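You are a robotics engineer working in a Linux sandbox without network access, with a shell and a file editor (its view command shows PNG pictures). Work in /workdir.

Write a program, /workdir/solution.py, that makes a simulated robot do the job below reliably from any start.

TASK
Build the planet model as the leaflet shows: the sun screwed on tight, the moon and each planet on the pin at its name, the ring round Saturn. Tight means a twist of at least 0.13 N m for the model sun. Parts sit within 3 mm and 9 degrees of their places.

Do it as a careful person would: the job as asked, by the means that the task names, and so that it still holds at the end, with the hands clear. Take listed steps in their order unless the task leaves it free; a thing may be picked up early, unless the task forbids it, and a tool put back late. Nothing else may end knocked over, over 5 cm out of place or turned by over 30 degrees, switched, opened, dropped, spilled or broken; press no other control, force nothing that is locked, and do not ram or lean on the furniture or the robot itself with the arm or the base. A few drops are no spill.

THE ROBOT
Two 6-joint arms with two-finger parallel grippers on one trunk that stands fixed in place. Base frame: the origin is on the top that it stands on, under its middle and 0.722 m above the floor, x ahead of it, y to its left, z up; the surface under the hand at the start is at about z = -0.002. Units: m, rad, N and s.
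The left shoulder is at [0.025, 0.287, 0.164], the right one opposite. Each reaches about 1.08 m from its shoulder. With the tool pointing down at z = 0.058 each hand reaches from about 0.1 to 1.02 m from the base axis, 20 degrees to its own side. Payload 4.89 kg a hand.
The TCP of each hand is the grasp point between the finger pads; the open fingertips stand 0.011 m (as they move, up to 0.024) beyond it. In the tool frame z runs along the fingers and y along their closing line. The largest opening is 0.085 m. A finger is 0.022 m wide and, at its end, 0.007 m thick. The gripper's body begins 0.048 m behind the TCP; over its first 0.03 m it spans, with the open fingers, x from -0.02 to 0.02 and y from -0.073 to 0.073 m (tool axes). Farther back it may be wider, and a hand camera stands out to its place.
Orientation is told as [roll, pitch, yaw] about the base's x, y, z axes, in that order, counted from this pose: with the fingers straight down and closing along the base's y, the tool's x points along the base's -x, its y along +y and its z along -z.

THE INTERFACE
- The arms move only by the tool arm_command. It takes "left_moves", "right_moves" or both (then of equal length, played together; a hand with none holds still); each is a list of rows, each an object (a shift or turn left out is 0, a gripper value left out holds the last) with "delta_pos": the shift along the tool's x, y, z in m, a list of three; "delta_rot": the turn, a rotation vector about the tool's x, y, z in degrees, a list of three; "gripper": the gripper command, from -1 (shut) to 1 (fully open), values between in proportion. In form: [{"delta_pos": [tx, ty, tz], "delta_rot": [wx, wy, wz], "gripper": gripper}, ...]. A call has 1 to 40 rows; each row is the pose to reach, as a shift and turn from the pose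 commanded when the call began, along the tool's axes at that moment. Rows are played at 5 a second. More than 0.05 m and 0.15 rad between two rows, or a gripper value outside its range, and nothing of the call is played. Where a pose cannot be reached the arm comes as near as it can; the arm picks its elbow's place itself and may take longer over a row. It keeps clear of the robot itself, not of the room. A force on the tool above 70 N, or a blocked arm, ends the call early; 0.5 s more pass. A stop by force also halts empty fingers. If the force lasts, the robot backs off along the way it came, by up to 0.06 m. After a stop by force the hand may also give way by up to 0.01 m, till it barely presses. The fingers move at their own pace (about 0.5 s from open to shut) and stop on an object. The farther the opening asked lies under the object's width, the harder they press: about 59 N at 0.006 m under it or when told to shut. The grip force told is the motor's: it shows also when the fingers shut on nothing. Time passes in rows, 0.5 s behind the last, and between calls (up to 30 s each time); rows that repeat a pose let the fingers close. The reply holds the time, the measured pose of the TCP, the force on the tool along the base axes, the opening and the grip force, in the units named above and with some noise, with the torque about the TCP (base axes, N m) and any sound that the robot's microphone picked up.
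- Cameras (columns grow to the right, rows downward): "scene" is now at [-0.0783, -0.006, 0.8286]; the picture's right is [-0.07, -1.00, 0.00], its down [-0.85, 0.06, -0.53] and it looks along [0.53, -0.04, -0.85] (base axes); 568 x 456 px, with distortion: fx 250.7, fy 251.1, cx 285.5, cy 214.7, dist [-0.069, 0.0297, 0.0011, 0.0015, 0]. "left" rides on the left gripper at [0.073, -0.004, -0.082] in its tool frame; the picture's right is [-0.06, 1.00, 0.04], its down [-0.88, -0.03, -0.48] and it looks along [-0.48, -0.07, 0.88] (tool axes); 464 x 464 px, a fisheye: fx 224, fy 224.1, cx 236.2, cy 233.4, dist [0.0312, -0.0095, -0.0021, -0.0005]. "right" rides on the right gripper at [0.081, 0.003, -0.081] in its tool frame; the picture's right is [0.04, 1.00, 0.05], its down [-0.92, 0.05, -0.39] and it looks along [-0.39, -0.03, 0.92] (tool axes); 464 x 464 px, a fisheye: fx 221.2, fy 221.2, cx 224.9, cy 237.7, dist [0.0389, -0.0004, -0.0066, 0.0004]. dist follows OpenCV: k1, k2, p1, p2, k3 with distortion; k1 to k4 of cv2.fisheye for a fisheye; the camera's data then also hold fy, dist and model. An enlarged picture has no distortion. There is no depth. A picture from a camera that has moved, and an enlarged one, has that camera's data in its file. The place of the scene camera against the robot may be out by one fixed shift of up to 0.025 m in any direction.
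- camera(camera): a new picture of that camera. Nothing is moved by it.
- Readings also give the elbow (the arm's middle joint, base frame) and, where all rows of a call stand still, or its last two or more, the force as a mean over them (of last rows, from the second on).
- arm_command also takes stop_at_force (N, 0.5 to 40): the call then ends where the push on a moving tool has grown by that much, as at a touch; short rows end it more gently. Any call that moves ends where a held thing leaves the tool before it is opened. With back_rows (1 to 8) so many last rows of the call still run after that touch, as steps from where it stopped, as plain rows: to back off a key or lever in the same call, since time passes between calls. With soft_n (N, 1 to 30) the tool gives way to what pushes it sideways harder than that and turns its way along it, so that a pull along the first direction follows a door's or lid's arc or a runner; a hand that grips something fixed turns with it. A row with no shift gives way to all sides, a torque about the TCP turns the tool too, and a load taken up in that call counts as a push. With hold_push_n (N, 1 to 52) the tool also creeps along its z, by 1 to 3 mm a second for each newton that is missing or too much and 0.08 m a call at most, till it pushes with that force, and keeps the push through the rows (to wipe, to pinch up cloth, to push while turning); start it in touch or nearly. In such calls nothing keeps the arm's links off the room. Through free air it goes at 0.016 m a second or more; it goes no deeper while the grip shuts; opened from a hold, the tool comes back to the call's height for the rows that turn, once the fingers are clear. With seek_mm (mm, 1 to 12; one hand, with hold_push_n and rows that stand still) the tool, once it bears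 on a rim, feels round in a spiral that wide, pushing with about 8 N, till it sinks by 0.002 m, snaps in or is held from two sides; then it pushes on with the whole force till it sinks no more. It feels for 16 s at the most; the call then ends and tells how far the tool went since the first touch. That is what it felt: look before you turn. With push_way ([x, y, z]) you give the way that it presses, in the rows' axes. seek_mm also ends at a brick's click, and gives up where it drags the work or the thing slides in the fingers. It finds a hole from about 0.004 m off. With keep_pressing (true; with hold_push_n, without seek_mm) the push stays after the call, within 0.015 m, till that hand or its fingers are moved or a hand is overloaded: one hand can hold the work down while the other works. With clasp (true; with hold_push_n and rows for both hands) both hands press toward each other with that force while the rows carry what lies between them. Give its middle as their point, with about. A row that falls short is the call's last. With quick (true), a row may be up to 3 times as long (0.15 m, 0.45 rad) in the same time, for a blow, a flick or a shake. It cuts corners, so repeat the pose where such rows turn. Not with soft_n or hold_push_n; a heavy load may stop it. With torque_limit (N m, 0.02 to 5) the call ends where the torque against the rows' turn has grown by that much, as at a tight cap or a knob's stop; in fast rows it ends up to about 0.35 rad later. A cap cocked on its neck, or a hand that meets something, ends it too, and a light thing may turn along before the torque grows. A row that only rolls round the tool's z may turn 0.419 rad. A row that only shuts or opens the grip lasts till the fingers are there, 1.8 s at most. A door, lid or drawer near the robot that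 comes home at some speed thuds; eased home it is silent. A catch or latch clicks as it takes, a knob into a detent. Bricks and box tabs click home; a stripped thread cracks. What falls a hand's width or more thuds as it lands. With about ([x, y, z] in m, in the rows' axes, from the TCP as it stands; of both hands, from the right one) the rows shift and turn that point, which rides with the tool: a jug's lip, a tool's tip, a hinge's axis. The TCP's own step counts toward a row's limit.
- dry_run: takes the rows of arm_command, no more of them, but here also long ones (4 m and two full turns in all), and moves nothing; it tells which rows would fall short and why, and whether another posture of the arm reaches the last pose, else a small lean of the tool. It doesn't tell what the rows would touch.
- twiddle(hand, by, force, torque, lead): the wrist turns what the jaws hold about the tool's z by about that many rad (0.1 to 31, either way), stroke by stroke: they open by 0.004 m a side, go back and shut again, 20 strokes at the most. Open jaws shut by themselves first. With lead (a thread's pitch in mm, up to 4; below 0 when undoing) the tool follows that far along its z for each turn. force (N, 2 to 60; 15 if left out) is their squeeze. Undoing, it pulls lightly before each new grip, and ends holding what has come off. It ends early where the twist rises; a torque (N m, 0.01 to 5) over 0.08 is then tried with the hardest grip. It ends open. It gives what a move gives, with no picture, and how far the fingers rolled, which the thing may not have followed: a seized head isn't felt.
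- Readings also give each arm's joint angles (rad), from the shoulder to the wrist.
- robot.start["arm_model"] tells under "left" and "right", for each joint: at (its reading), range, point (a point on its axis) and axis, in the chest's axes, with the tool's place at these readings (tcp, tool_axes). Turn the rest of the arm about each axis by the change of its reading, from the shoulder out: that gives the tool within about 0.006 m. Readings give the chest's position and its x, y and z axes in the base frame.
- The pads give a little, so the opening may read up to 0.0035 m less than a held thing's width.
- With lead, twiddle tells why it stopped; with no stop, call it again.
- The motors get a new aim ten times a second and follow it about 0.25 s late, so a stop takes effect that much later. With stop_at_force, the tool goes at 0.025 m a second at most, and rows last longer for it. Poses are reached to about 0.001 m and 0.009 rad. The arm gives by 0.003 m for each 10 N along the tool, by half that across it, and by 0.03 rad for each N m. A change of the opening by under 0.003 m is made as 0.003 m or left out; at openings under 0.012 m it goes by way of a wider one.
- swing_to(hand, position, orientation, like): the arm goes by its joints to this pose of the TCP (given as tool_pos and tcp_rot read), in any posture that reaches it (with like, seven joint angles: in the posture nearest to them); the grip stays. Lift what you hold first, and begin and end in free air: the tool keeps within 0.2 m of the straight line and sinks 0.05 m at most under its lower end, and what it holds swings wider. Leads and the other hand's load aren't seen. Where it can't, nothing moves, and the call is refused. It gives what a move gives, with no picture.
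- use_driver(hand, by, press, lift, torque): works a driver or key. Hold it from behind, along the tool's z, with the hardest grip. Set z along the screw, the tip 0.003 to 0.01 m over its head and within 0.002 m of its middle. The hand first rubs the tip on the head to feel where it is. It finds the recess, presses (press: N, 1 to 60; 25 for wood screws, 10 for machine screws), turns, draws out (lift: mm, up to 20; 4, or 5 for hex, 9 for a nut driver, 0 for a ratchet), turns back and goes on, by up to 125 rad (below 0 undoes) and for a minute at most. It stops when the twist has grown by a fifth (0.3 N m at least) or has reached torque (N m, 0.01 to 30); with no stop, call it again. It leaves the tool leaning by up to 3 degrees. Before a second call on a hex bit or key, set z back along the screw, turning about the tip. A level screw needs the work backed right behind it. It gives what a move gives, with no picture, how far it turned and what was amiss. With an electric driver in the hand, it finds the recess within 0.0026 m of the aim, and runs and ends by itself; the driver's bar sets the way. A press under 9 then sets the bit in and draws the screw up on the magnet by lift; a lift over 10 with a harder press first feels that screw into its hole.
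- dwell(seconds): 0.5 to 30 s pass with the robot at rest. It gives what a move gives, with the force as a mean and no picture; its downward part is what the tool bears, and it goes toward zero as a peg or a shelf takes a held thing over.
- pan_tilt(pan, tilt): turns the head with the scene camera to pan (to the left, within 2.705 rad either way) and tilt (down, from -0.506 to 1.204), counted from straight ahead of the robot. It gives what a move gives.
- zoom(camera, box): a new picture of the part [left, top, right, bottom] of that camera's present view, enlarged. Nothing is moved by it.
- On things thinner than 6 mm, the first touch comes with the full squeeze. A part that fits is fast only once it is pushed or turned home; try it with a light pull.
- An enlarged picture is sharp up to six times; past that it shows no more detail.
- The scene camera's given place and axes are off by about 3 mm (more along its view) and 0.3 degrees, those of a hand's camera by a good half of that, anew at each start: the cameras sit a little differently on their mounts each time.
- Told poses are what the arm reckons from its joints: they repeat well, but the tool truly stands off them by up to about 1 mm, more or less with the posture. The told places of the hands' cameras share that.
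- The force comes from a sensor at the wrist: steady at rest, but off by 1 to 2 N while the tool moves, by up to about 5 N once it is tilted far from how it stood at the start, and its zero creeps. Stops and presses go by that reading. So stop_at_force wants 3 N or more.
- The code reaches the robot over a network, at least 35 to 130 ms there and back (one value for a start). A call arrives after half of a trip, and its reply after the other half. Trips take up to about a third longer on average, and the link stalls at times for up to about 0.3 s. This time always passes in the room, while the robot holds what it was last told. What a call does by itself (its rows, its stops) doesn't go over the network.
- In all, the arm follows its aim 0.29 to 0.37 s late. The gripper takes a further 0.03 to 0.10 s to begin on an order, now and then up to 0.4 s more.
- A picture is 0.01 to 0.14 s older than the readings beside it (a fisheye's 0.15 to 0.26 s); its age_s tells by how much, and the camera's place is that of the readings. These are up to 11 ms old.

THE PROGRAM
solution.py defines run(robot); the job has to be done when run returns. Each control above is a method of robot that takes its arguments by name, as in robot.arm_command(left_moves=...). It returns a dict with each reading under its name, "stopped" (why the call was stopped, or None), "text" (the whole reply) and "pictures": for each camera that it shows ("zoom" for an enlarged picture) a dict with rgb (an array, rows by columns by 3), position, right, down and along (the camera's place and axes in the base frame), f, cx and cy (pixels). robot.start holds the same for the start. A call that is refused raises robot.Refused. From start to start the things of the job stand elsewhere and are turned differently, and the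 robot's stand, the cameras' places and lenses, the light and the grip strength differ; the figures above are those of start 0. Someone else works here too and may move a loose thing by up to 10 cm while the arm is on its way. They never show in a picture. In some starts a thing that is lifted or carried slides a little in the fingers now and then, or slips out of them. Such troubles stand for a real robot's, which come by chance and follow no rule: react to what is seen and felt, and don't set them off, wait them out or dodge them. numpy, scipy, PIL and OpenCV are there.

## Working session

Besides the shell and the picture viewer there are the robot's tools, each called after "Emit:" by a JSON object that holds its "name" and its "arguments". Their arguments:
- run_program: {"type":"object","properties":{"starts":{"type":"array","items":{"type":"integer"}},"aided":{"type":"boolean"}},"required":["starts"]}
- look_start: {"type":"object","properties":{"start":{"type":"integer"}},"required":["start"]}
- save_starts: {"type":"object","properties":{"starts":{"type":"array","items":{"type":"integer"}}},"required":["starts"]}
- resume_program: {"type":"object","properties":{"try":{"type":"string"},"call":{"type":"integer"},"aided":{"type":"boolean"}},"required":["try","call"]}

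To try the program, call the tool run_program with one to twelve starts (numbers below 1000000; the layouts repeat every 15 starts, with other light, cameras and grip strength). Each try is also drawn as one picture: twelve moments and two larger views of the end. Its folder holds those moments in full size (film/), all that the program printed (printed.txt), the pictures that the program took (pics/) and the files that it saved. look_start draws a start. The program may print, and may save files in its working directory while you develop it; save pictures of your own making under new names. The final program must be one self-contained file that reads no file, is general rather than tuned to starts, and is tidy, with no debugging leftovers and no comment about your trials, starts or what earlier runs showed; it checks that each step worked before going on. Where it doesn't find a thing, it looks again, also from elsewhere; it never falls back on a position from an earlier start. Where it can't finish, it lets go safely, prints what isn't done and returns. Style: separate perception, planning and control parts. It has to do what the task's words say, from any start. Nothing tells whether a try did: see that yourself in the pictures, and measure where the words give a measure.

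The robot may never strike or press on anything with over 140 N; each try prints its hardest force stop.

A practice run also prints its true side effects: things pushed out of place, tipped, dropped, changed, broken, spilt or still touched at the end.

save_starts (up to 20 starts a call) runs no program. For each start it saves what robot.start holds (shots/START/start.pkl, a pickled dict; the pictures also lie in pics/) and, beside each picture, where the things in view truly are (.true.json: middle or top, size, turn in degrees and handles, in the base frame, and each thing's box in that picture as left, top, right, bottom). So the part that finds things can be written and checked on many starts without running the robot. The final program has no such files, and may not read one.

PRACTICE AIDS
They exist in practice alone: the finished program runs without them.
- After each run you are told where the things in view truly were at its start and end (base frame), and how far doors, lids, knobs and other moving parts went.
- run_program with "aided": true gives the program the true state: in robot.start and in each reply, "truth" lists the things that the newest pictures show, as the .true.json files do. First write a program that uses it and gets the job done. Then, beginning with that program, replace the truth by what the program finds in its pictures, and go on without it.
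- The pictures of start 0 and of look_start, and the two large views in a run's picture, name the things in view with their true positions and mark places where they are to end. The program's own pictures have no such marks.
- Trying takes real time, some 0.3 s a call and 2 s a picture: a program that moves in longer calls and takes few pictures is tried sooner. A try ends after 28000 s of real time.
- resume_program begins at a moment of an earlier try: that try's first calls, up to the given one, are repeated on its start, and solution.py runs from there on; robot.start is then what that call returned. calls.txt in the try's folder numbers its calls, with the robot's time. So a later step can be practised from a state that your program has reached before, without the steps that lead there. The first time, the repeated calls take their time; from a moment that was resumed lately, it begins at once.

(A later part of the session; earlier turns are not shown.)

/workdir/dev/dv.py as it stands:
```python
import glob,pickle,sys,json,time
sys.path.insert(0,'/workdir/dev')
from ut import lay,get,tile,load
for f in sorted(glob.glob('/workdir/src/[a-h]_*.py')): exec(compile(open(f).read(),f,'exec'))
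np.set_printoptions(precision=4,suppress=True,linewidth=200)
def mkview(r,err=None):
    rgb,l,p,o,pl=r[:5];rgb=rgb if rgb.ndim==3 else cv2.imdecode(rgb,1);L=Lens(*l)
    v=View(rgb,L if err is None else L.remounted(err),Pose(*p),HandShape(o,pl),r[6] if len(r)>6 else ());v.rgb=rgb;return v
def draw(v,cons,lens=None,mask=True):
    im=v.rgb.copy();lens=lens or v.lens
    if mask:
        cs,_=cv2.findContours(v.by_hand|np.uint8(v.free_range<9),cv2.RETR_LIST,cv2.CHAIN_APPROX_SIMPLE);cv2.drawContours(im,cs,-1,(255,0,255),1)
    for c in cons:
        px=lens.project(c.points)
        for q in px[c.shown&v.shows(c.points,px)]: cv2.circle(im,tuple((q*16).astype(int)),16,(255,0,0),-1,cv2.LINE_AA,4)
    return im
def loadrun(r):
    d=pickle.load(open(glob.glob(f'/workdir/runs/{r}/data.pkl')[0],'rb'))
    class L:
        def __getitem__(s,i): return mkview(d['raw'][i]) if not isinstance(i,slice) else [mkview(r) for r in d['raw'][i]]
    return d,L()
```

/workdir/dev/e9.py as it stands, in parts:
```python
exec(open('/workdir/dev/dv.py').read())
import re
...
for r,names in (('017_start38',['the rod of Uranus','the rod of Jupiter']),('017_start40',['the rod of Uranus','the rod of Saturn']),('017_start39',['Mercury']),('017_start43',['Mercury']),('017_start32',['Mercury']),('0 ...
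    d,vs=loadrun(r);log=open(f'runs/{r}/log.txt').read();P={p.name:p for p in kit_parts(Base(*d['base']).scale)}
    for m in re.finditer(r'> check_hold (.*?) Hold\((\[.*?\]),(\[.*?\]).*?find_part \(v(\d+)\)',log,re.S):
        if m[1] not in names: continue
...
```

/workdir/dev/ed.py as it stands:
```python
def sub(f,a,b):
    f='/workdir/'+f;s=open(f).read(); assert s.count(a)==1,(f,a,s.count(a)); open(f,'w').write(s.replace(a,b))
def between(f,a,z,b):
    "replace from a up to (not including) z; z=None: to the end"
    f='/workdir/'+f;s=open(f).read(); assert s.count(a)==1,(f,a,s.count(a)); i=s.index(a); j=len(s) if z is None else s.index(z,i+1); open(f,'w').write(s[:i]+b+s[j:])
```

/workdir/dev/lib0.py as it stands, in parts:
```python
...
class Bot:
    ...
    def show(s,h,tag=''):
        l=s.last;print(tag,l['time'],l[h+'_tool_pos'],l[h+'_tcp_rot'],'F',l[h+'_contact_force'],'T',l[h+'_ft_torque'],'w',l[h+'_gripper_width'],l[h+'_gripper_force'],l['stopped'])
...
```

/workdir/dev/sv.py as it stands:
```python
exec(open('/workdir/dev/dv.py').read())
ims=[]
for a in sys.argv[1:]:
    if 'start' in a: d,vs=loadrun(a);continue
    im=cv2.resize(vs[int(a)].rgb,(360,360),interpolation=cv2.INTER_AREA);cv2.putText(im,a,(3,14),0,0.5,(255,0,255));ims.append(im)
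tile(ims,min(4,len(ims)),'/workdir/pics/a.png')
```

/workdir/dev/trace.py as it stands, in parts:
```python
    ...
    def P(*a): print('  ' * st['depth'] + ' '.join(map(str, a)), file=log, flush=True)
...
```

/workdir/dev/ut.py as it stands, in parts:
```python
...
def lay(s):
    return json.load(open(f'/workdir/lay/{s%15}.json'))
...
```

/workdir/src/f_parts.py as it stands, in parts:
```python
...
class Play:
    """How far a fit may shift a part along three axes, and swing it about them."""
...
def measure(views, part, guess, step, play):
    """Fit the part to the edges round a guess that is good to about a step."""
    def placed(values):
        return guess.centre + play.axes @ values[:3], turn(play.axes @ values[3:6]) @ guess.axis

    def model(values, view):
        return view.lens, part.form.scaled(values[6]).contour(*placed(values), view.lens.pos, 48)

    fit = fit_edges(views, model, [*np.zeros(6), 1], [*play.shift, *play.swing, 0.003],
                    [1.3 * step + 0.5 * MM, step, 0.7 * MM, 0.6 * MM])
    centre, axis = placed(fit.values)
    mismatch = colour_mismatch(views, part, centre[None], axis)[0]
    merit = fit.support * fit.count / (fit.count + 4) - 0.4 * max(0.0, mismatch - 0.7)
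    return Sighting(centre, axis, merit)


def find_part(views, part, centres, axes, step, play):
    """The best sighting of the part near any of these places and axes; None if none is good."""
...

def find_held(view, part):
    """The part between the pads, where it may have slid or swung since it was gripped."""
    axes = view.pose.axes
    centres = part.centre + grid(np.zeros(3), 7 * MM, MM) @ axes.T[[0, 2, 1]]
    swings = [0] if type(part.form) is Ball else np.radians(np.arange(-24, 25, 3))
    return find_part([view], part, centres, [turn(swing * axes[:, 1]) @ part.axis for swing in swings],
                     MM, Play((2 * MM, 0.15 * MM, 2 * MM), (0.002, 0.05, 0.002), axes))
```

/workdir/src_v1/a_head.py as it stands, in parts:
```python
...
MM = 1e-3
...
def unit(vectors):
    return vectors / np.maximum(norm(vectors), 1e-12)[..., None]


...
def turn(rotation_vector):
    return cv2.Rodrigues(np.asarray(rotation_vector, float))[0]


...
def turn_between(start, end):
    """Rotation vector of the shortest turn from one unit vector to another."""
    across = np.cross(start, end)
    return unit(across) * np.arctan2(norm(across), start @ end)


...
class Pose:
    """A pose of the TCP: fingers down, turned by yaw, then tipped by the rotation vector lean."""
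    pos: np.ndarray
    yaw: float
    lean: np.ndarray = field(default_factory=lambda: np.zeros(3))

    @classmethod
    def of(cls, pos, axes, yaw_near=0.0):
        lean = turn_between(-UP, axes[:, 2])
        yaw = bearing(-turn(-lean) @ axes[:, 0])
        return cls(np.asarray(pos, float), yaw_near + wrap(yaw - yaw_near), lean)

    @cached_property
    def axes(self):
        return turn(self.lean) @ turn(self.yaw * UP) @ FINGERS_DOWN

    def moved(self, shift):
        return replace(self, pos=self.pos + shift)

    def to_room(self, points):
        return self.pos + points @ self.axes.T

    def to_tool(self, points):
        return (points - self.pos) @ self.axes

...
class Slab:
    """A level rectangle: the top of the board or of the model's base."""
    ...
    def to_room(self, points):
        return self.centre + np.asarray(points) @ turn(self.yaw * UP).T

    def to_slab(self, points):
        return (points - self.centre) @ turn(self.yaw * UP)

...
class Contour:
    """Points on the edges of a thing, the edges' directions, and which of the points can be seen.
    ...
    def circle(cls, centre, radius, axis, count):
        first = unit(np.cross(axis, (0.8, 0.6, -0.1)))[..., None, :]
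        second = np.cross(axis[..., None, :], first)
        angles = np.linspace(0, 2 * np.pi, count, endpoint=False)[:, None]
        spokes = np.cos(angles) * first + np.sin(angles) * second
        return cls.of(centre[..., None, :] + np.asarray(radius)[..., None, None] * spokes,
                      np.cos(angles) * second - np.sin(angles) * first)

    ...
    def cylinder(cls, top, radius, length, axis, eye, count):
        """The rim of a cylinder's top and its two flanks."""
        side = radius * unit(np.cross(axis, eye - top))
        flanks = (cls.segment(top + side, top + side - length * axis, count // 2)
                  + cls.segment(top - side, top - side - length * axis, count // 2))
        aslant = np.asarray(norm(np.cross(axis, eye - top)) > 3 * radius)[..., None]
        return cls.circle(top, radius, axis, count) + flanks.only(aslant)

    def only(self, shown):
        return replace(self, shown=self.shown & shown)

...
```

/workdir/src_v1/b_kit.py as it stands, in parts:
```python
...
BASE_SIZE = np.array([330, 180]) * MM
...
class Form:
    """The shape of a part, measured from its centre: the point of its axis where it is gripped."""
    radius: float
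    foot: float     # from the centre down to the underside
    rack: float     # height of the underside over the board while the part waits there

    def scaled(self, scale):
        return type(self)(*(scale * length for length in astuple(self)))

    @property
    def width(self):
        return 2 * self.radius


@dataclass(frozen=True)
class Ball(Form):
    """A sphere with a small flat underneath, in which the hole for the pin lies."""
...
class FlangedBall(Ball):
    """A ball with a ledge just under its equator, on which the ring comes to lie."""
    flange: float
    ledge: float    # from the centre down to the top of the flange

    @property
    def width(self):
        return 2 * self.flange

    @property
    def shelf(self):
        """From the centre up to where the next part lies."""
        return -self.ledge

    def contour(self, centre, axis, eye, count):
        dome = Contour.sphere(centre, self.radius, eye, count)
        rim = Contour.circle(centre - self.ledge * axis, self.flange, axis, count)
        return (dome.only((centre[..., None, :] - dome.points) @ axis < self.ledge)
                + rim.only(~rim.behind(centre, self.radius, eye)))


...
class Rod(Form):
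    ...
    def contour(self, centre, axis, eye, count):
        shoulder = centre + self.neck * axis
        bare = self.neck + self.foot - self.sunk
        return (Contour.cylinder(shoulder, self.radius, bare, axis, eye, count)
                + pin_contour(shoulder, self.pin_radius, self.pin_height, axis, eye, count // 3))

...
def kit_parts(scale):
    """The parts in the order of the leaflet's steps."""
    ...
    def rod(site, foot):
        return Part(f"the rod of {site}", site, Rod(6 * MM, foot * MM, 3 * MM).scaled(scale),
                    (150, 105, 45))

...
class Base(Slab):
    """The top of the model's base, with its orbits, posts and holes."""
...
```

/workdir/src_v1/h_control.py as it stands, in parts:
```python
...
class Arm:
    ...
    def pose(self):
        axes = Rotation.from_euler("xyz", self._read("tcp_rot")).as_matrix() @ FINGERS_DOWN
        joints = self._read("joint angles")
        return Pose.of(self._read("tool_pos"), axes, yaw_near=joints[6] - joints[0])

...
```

View /workdir/pics/a.png

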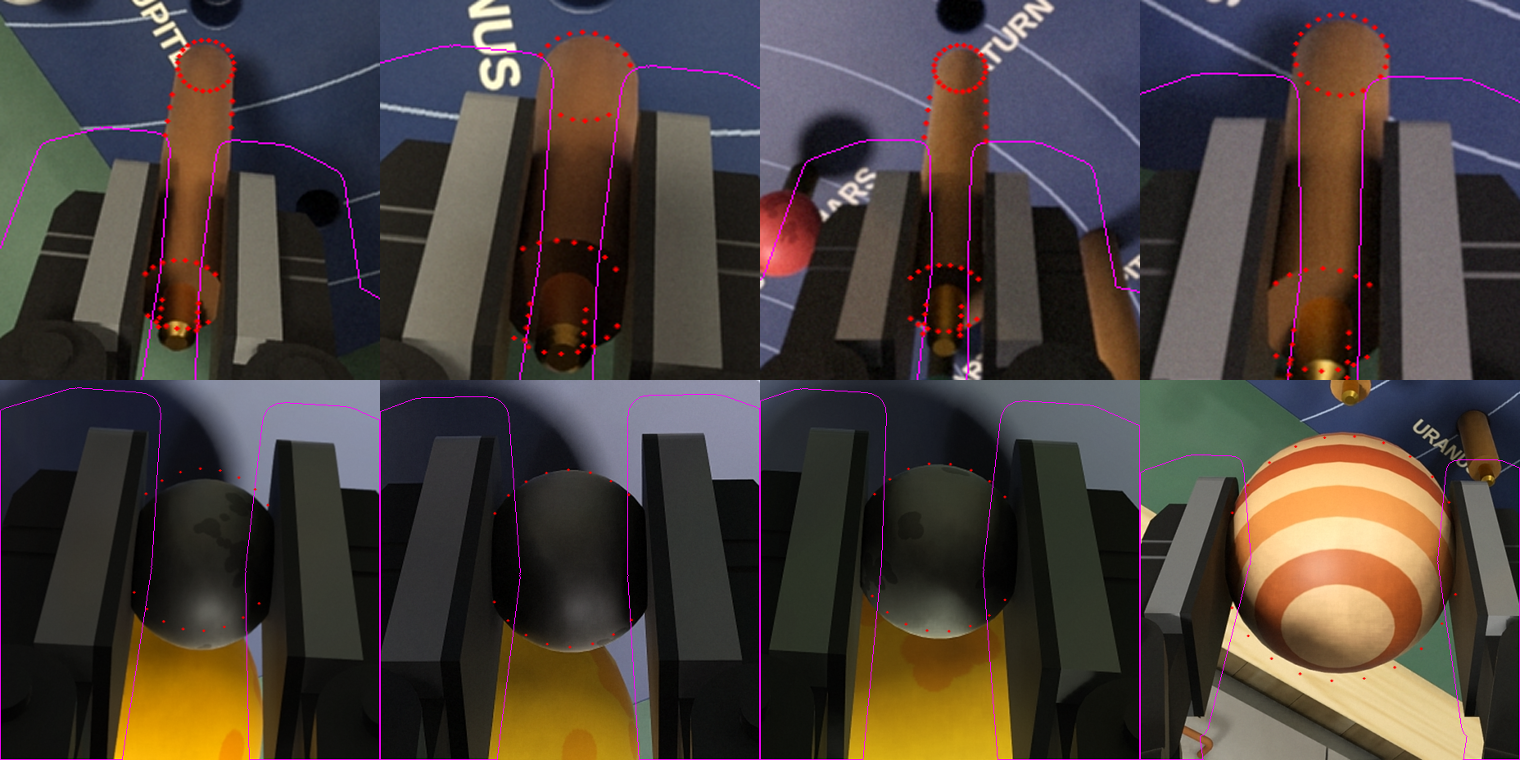

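```bash
cd /workdir; python3 - <<'E'
exec(open('/workdir/dev/ed.py').read())
sub('src/b_kit.py','''        return (Contour.cylinder(shoulder, self.radius, bare, axis, eye, count)
                + pin''','''        end = centre + (self.neck - bare) * axis
        rim = Contour.circle(end, 0.92 * self.radius, axis, count)
        near = ((rim.points - end[..., None, :]) * (eye - rim.points)).sum(-1) > 0
        return (Contour.cylinder(shoulder, self.radius, bare, axis, eye, count)
                + rim.only(near & (self.sunk == 0))
                + pin''')
sub('src/b_kit.py','''    @property
    def shelf(self):
        return self.neck
''','''    @property
    def shelf(self):
        return self.neck

    def bared(self):
        return replace(self, sunk=0.0)
''')
sub('src/b_kit.py','''    @property
    def width(self):
        return 2 * self.radius
''','''    def bared(self):
        """The shape as it shows when it stands in no hole."""
        return self

    @property
    def width(self):
        return 2 * self.radius
''')
sub('src/f_parts.py','''    axes = view.pose.axes
''','''    axes, part = view.pose.axes, replace(part, form=part.form.bared())
''')
E
cat > dev/held.py <<'E'
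exec(open('/workdir/dev/dv.py').read())
import re
for r in sorted(glob.glob('/workdir/runs/017*/data.pkl')):
    r=r.split('/')[-2];d,vs=loadrun(r);log=open(f'runs/{r}/log.txt').read();out=[];P={p.name:p for p in kit_parts(Base(*d['base']).scale)}
    for m in re.finditer(r'> check_hold (.*?) Hold\((\[.*?\]),(\[.*?\]).*?find_part \(v(\d+)\)',log,re.S):
        v=vs[int(m[4])];p=P[m[1]];h=np.array(eval(m[2]))*MM*(1,0,1);p.centre=v.pose.to_room(h);p.axis=v.pose.axes@unit(np.array(eval(m[3])))
        n=m[1].replace('the rod of ','r').replace('the ','')[:3];s=find_held(v,p)
        if s:
            e=(v.pose.to_tool(s.centre)-h)/MM;sw=np.degrees(turn_between(p.axis,s.axis)@v.pose.axes[:,1])
            out.append(f'{n} {e[0]:.1f},{e[1]:.1f},{e[2]:.1f}'+(f',{sw:.1f}°' if type(p.form) is not Ball else '')+f' {s.merit*10:.0f}')
        else: out.append(n+' -')
    print(r[9:],'|'.join(out))
E
time python3 dev/held.py
```

```text
30 sun 0.3,0.1,0.6 9|sun 1.0,0.1,-0.3 9|Mer 3.5,-0.1,-3.8 8|Ven -0.7,0.0,0.5 9|Ear -0.3,-0.0,0.6 9|moo 0.1,0.1,-0.1 9|Mar 0.5,-0.0,0.4 7|rJu 0.3,-0.1,-0.2,-0.3° 8|rSa -2.2,-0.1,3.2,0.8° 9|rUr -1.3,-0.1,1.9,0.1° 8|rNe 0.4,0.1,-0.5,-0.5° 8|Jup -0.3,-0.0,0.7 9|Sat -0.1,0.1,0.2,-8.2° 8|Ura -0.5,0.2,0.2 9|Nep -0.0,-0.1,0.2 9|rin -0.1,-0.1,-0.2,-0.1° 9
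31 sun 0.5,-0.1,0.5 9|sun 0.2,-0.1,0.4 9|Mer 0.5,0.0,-0.8 9|Ven -0.6,0.1,0.3 9|Ear 0.0,0.1,0.9 9|moo 1.8,-0.0,-2.3 9|Mar -0.0,0.2,0.8 9|rJu 0.1,0.2,-0.1,-0.1° 9|rSa -0.4,-0.0,-0.2,-0.1° 9|rUr -0.5,0.0,0.5,-0.2° 9|rNe -0.0,0.2,-0.4,-0.1° 8|Jup -0.2,-0.0,0.2 9|Sat 0.1,0.1,0.3,-5.7° 9|Ura -0.2,-0.1,0.2 9|Nep -0.2,0.1,-0.0 9|rin 0.4,0.1,-0.3,0.2° 9
32 sun 2.3,-0.1,-2.3 9|sun 0.7,-0.1,-0.5 9|Mer 2.0,-0.1,-3.1 7|Ven -0.4,0.1,0.7 9|Ear -0.3,0.1,-0.7 9|moo 1.2,-0.0,-2.5 9|Mar -3.5,-0.0,2.7 9|rJu -0.6,0.0,0.6,0.6° 8|rSa -1.6,0.1,2.0,0.5° 9|rUr -0.1,-0.0,0.2,0.4° 9|rNe -0.2,0.3,-0.1,-0.2° 9|Jup 0.5,0.0,0.1 9|Sat 0.4,0.1,0.0,-6.5° 8|Ura -0.0,0.1,0.6 9|Nep -0.3,-0.1,0.5 9
33 sun 0.1,-0.0,-0.0 9|sun 0.7,0.1,-0.5 9|Mer 1.1,0.1,-1.8 9|Ven 0.8,-0.1,-1.6 9|Ear -0.3,0.1,0.8 9|moo -1.1,0.1,1.8 8|Mar -0.4,0.1,0.2 9|rJu 0.3,0.1,-0.5,-0.2° 9|rSa -0.5,0.0,0.9,0.3° 9|rUr -0.1,0.0,0.0,-0.2° 9|rNe -0.5,-0.1,0.2,-0.2° 9|Jup 0.4,-0.0,0.1 9|Sat 1.4,0.1,0.5,-7.5° 9|Ura 0.7,-0.1,-0.5 9|Nep 0.4,0.0,-0.4 9|rin 0.3,0.1,-0.5,-0.0° 9
36 sun -0.1,0.2,1.2 8|sun -0.2,-0.1,0.2 8|Mer -0.2,0.1,-0.1 9|Ven -0.1,-0.1,0.6 9|Ear -1.9,0.1,3.0 9|moo -2.5,0.1,2.8 9|Mar -1.3,0.0,1.7 9|rJu -1.0,-0.0,1.4,-0.4° 9|rSa -1.3,-0.1,1.4,-0.2° 9|rUr -2.6,0.2,3.1,-0.0° 9|rNe -0.2,-0.1,-0.2,-1.2° 9|Jup -0.3,-0.1,1.8 9|Sat -0.9,0.2,1.2,-5.5° 9|Ura -1.0,0.1,1.3 9|Nep -1.3,0.1,1.3 9|rin -1.4,0.1,1.9,-1.0° 9
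38 sun -0.4,-0.0,1.6 9|sun 0.5,0.1,-0.1 9|Mer 1.8,0.1,-2.6 8|Ven -0.4,-0.1,0.4 9|Ear -0.2,0.1,0.9 9|moo -1.8,-0.0,2.4 9|Mar -0.8,0.2,0.6 9|rJu -1.7,0.1,1.8,0.4° 9|rSa -0.6,0.1,0.6,-0.1° 9|rUr -1.9,0.1,3.0,0.6° 9|rNe -0.4,0.2,0.7,-0.3° 9|Jup -0.7,0.1,1.0 9|Sat 0.3,0.3,-0.5,-4.2° 9|Ura -1.0,0.1,0.7 9|Nep -0.1,-0.0,0.6 9|rin -0.5,0.1,0.3,-0.2° 9
39 sun 0.1,0.0,0.9 8|sun 0.5,0.0,-0.1 9|Mer 2.1,0.1,-5.1 9|Ven 0.1,0.1,-0.5 9|Ear -0.8,0.0,0.7 9|moo -0.1,0.1,0.2 9|Mar -1.0,0.1,1.6 8|rJu -0.9,0.0,1.2,0.1° 9|rSa 1.4,0.1,-1.7,-0.6° 9|rUr -1.8,0.2,1.9,0.4° 9|rNe -2.2,0.1,2.7,0.5° 9|Jup -0.0,0.1,1.1 9|Sat 1.6,0.0,0.7,2.4° 9|Ura -0.1,0.0,0.1 9|Nep -0.2,0.1,0.0 9|rin 0.2,-0.1,0.0,-0.3° 9
40 sun 0.2,0.2,0.1 9|Mer 1.4,0.1,-1.9 9|Ven -1.4,0.0,0.6 9|Ear 0.6,0.1,-0.2 8|moo -1.2,0.1,1.0 9|Mar -0.2,0.1,0.4 6|rJu -2.8,-0.1,3.4,0.8° 9|rSa 0.2,0.3,-0.4,-0.4° 9|rUr -1.1,0.1,1.5,0.0° 9|rNe -1.0,0.2,0.6,-0.3° 9|Jup 0.1,0.0,0.9 9|Sat 0.3,0.3,-0.5,-2.2° 9|Ura -0.5,0.2,0.7 9|Nep -1.1,0.1,1.5 9|rin -0.6,0.1,0.4,-0.8° 9
41 sun 0.5,0.2,0.0 9|sun 0.4,0.2,-0.9 9|Mer 0.8,-0.1,-2.2 9|Ven 0.3,0.1,-1.0 9|Ear -0.1,0.1,0.3 9|moo 1.5,0.0,-1.9 9|Mar 0.7,-0.0,-0.3 7|rJu -0.8,-0.0,0.8,0.1° 9|rSa 0.4,0.1,-0.1,-0.1° 9|rUr -0.1,0.0,-0.1,-0.1° 9|rNe 0.2,-0.1,-1.2,-0.3° 9|Jup 0.1,-0.1,0.5 9|Sat -0.4,0.0,0.3,-10.3° 9|Ura 0.2,0.0,0.3 9|Nep -0.1,0.0,-0.3 9|rin 0.8,-0.1,-1.0,0.1° 8
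43 sun 0.6,-0.0,0.2 9|sun 0.9,0.1,-0.7 9|Mer 1.1,0.1,-1.8 9|Ven 0.1,0.0,0.1 9|Ear 0.3,0.0,-0.4 9|moo -0.6,-0.0,0.8 9|Mar 0.3,0.1,-0.1 9|rJu 0.4,-0.1,-0.6,-0.3° 9|rSa -0.3,-0.0,0.4,-0.0° 9|rUr -1.4,0.1,1.5,0.5° 9|rNe -0.7,0.0,1.0,0.0° 9|Jup 0.1,0.1,0.1 9|Sat -0.1,-0.1,-0.1,-10.2° 9|Ura 0.0,0.1,-0.1 9|Nep -0.2,0.1,0.1 9|rin 0.6,0.1,-1.1,0.3° 9
real	0m23.557s
user	0m22.557s
sys	0m1.040s
```

```bash
cd /workdir; python3 - <<'E'
exec(open('/workdir/dev/ed.py').read())
sub('src/a_head.py','''    @classmethod
    def segment(''','''    @classmethod
    def lower_rim(cls, centre, radius, axis, eye, count):
        """The half of a cylinder's lower rim that faces the eye."""
        rim = cls.circle(centre, radius, axis, count)
        return rim.only(((rim.points - centre[..., None, :]) * (eye - rim.points)).sum(-1) > 0)

    @classmethod
    def segment(''')
between('src/b_kit.py','''        end = centre + (self.neck - bare) * axis''','''                + pin''','''        end = Contour.lower_rim(shoulder - bare * axis, 0.92 * self.radius, axis, eye, count)
        return (Contour.cylinder(shoulder, self.radius, bare, axis, eye, count)
                + end.only(self.sunk == 0)
''')
sub('src/b_kit.py','''        rim = Contour.circle(centre - self.ledge * axis, self.flange, axis, count)
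''','''        rim = (Contour.circle(centre - self.ledge * axis, self.flange, axis, count)
               + Contour.lower_rim(centre - 2 * self.ledge * axis, self.flange, axis, eye, count))
''')
sub('src/b_kit.py','''# from the centre down to the top of the flange''','''# from the centre down to the top of the flange, which is as thick''')
between('src/f_parts.py','def find_held',None,'''def find_held(view, part):
    """The part between the pads, where it may have slid or swung since it was gripped.

    A slide along the line of sight does not show.
    """
    jaws, sight = view.pose.axes[:, 1], unit(part.centre - view.lens.pos)
    across = unit(np.cross(jaws, sight))
    swings = [0] if type(part.form) is Ball else np.radians(np.arange(-24, 25, 3))
    play = Play((2 * MM, 0.15 * MM, 0), (0, 0.03, 0), np.c_[across, jaws, sight])
    return find_part([view], replace(part, form=part.form.bared()),
                     part.centre + np.arange(-8, 9)[:, None] * MM * across,
                     [turn(swing * jaws) @ part.axis for swing in swings], MM, play)


''')
sub('src/f_parts.py','*play.swing, 0.003]','*play.swing, 0.006]')
E
python3 dev/held.py | sed -E 's/(-?[0-9.]+),(-?[0-9.]+),(-?[0-9.]+)/\1/g'
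```

```text
30 sun 0.5 9|sun 0.5 9|Mer -|Ven -0.2 9|Ear 0.1 9|moo -0.0 9|Mar 0.5 7|rJu 0.1,-0.2° 8|rSa 0.2,-0.2° 9|rUr 0.1,-0.5° 8|rNe -0.0,-0.3° 8|Jup 0.2 9|Sat 0.1,4.3° 9|Ura -0.2 9|Nep 0.1 9|rin -0.2,-0.1° 9
31 sun 0.6 9|sun 0.3 9|Mer -0.0 9|Ven -0.2 9|Ear 0.4 9|moo 0.1 9|Mar 0.4 9|rJu 0.0,-0.2° 9|rSa -0.3,-0.1° 9|rUr -0.1,-0.4° 9|rNe -0.2,-0.1° 8|Jup -0.0 9|Sat 0.2,6.9° 9|Ura 0.0 9|Nep -0.1 9|rin 0.1,-0.0° 9
32 sun -|sun 0.1 9|Mer -0.4 7|Ven 0.1 8|Ear -0.5 9|moo -0.5 9|Mar -0.4 9|rJu -0.0,0.4° 9|rSa 0.0,-0.1° 8|rUr 0.0,0.4° 9|rNe -0.2,-0.2° 9|Jup 0.3 9|Sat 0.2,0.3° 9|Ura 0.2 9|Nep 0.1 9
33 sun 0.1 9|sun 0.2 9|Mer -0.2 7|Ven -0.3 9|Ear 0.2 9|moo 0.2 8|Mar -0.1 9|rJu -0.0,-0.1° 9|rSa 0.2,0.0° 9|rUr -0.0,-0.2° 9|rNe -0.2,-0.3° 9|Jup 0.3 9|Sat 1.1,3.4° 9|Ura 0.1 9|Nep 0.1 9|rin -0.0,-0.2° 9
36 sun 0.5 8|sun 0.0 8|Mer -0.2 9|Ven 0.2 9|Ear 0.3 8|moo -0.1 9|Mar 0.1 9|rJu 0.1,-0.8° 9|rSa -0.1,-0.7° 9|rUr -0.1,-1.1° 8|rNe -0.2,-1.3° 9|Jup 0.7 9|Sat 0.2,5.3° 9|Ura 0.1 9|Nep -0.1 9|rin 0.1,0.2° 9
38 sun 0.6 9|sun 0.3 9|Mer -0.2 7|Ven -0.1 9|Ear 0.3 9|moo -0.0 9|Mar -0.2 9|rJu -0.2,-0.2° 9|rSa -0.1,-0.2° 9|rUr 5.2,-10.9° 9|rNe 0.1,-0.5° 9|Jup 0.0 9|Sat -0.1,2.8° 9|Ura -0.3 9|Nep 0.2 9|rin -0.2,-0.0° 9
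39 sun 0.5 8|sun 0.2 9|Mer -5.7 7|Ven -0.2 9|Ear -0.2 9|moo -0.0 9|Mar 0.2 8|rJu 0.0,-0.3° 9|rSa 0.1,-0.1° 9|rUr -0.3,-0.3° 9|rNe -0.1,-0.5° 9|Jup 0.5 9|Sat 1.3,7.2° 9|Ura -0.1 9|Nep -0.1 9|rin 0.2,-0.4° 9
40 sun 0.1 9|Mer -0.1 9|Ven -0.5 9|Ear 0.3 8|moo -0.2 9|Mar 0.1 6|rJu -0.0,-0.3° 9|rSa 6.3,-8.2° 9|rUr 0.1,-0.5° 9|rNe -0.3,-0.6° 9|Jup 0.5 9|Sat -0.2,2.9° 9|Ura 0.1 9|Nep 0.0 9|rin -0.2,-0.5° 9
41 sun 0.3 9|sun -0.2 9|Mer -0.6 9|Ven -0.3 9|Ear 0.1 9|moo 0.1 8|Mar 0.3 7|rJu -0.1,-0.2° 9|rSa 0.2,0.0° 9|rUr -0.1,-0.1° 9|rNe -0.4,-0.1° 9|Jup 0.3 9|Sat -0.1,-8.2° 8|Ura 0.3 9|Nep -0.2 9|rin 0.1,-0.8° 8
43 sun 0.5 9|sun 0.2 9|Mer -0.2 9|Ven 0.1 9|Ear -0.0 9|moo -0.0 9|Mar 0.1 9|rJu -0.0,-0.1° 9|rSa -0.0,-0.1° 9|rUr -0.2,-0.1° 8|rNe 0.1,-0.3° 8|Jup 0.1 9|Sat 0.0,-4.1° 8|Ura -0.0 9|Nep -0.1 9|rin -0.1,-0.6° 9
```

```bash
cd /workdir; python3 - <<'E'
exec(open('/workdir/dev/dv.py').read())
for s in range(15):
    L={t['name']:t for t in lay(s)}
    b=L['planet model base'];o=[s,round(b['size'][0]/.33,3)]
    if 'green work board' in L: o+=['thick',round(b['foot_top_z'][0]-L['green work board']['foot_top_z'][0],4)]
    if 'leaflet' in L:
        l=L['leaflet'];S=Slab(np.array(b['centre']),np.radians(b['yaw']),BASE_SIZE);o+=[S.to_slab(np.array(l['centre'])).round(3),l['size'],l['yaw']-b['yaw']]
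    print(*o,[n for n in L if not any(k in n for k in('model','rod','ring','leaflet','board'))][:6])
E
```

```text
0 0.942 [0.077 0.257 0.102] [0.42, 0.193, 0.265] -1.0 []
1 0.982 [-0.089  0.281  0.101] [0.42, 0.193, 0.265] 0.0 []
2 0.985 [-0.008  0.287  0.101] [0.42, 0.193, 0.265] 8.0 []
3 0.961 [0.102 0.268 0.102] [0.42, 0.193, 0.265] -2.0 []
4 0.967 [-0.063  0.24   0.101] [0.42, 0.193, 0.265] -4.0 []
5 0.93 [0.033 0.286 0.102] [0.42, 0.193, 0.265] -8.0 []
6 0.927 [0.048 0.252 0.102] [0.42, 0.193, 0.265] 0.0 []
7 0.939 [-0.001  0.298  0.102] [0.42, 0.193, 0.265] -4.0 []
8 0.97 [-0.057  0.287  0.101] [0.42, 0.193, 0.265] 2.0 []
9 0.955 [0.035 0.276 0.101] [0.42, 0.193, 0.265] 4.0 []
10 0.979 [-0.097  0.269  0.101] [0.42, 0.193, 0.265] -1.0 []
11 0.93 [0.016 0.285 0.103] [0.42, 0.193, 0.265] -13.0 []
12 0.967 [0.019 0.251 0.102] [0.42, 0.193, 0.265] -6.0 []
13 0.997 thick 0.009 [0.017 0.299 0.101] [0.42, 0.193, 0.265] -8.0 []
14 0.967 [-0.01   0.277  0.101] [0.42, 0.193, 0.265] -8.0 []
```

```bash
cd /workdir; python3 dev/sv.py 017_start33 2 78 017_start30 2 017_start31 2 017_start32 2 017_start36 2 017_start40 2 017_start43 2
```

```text
(no output)
```

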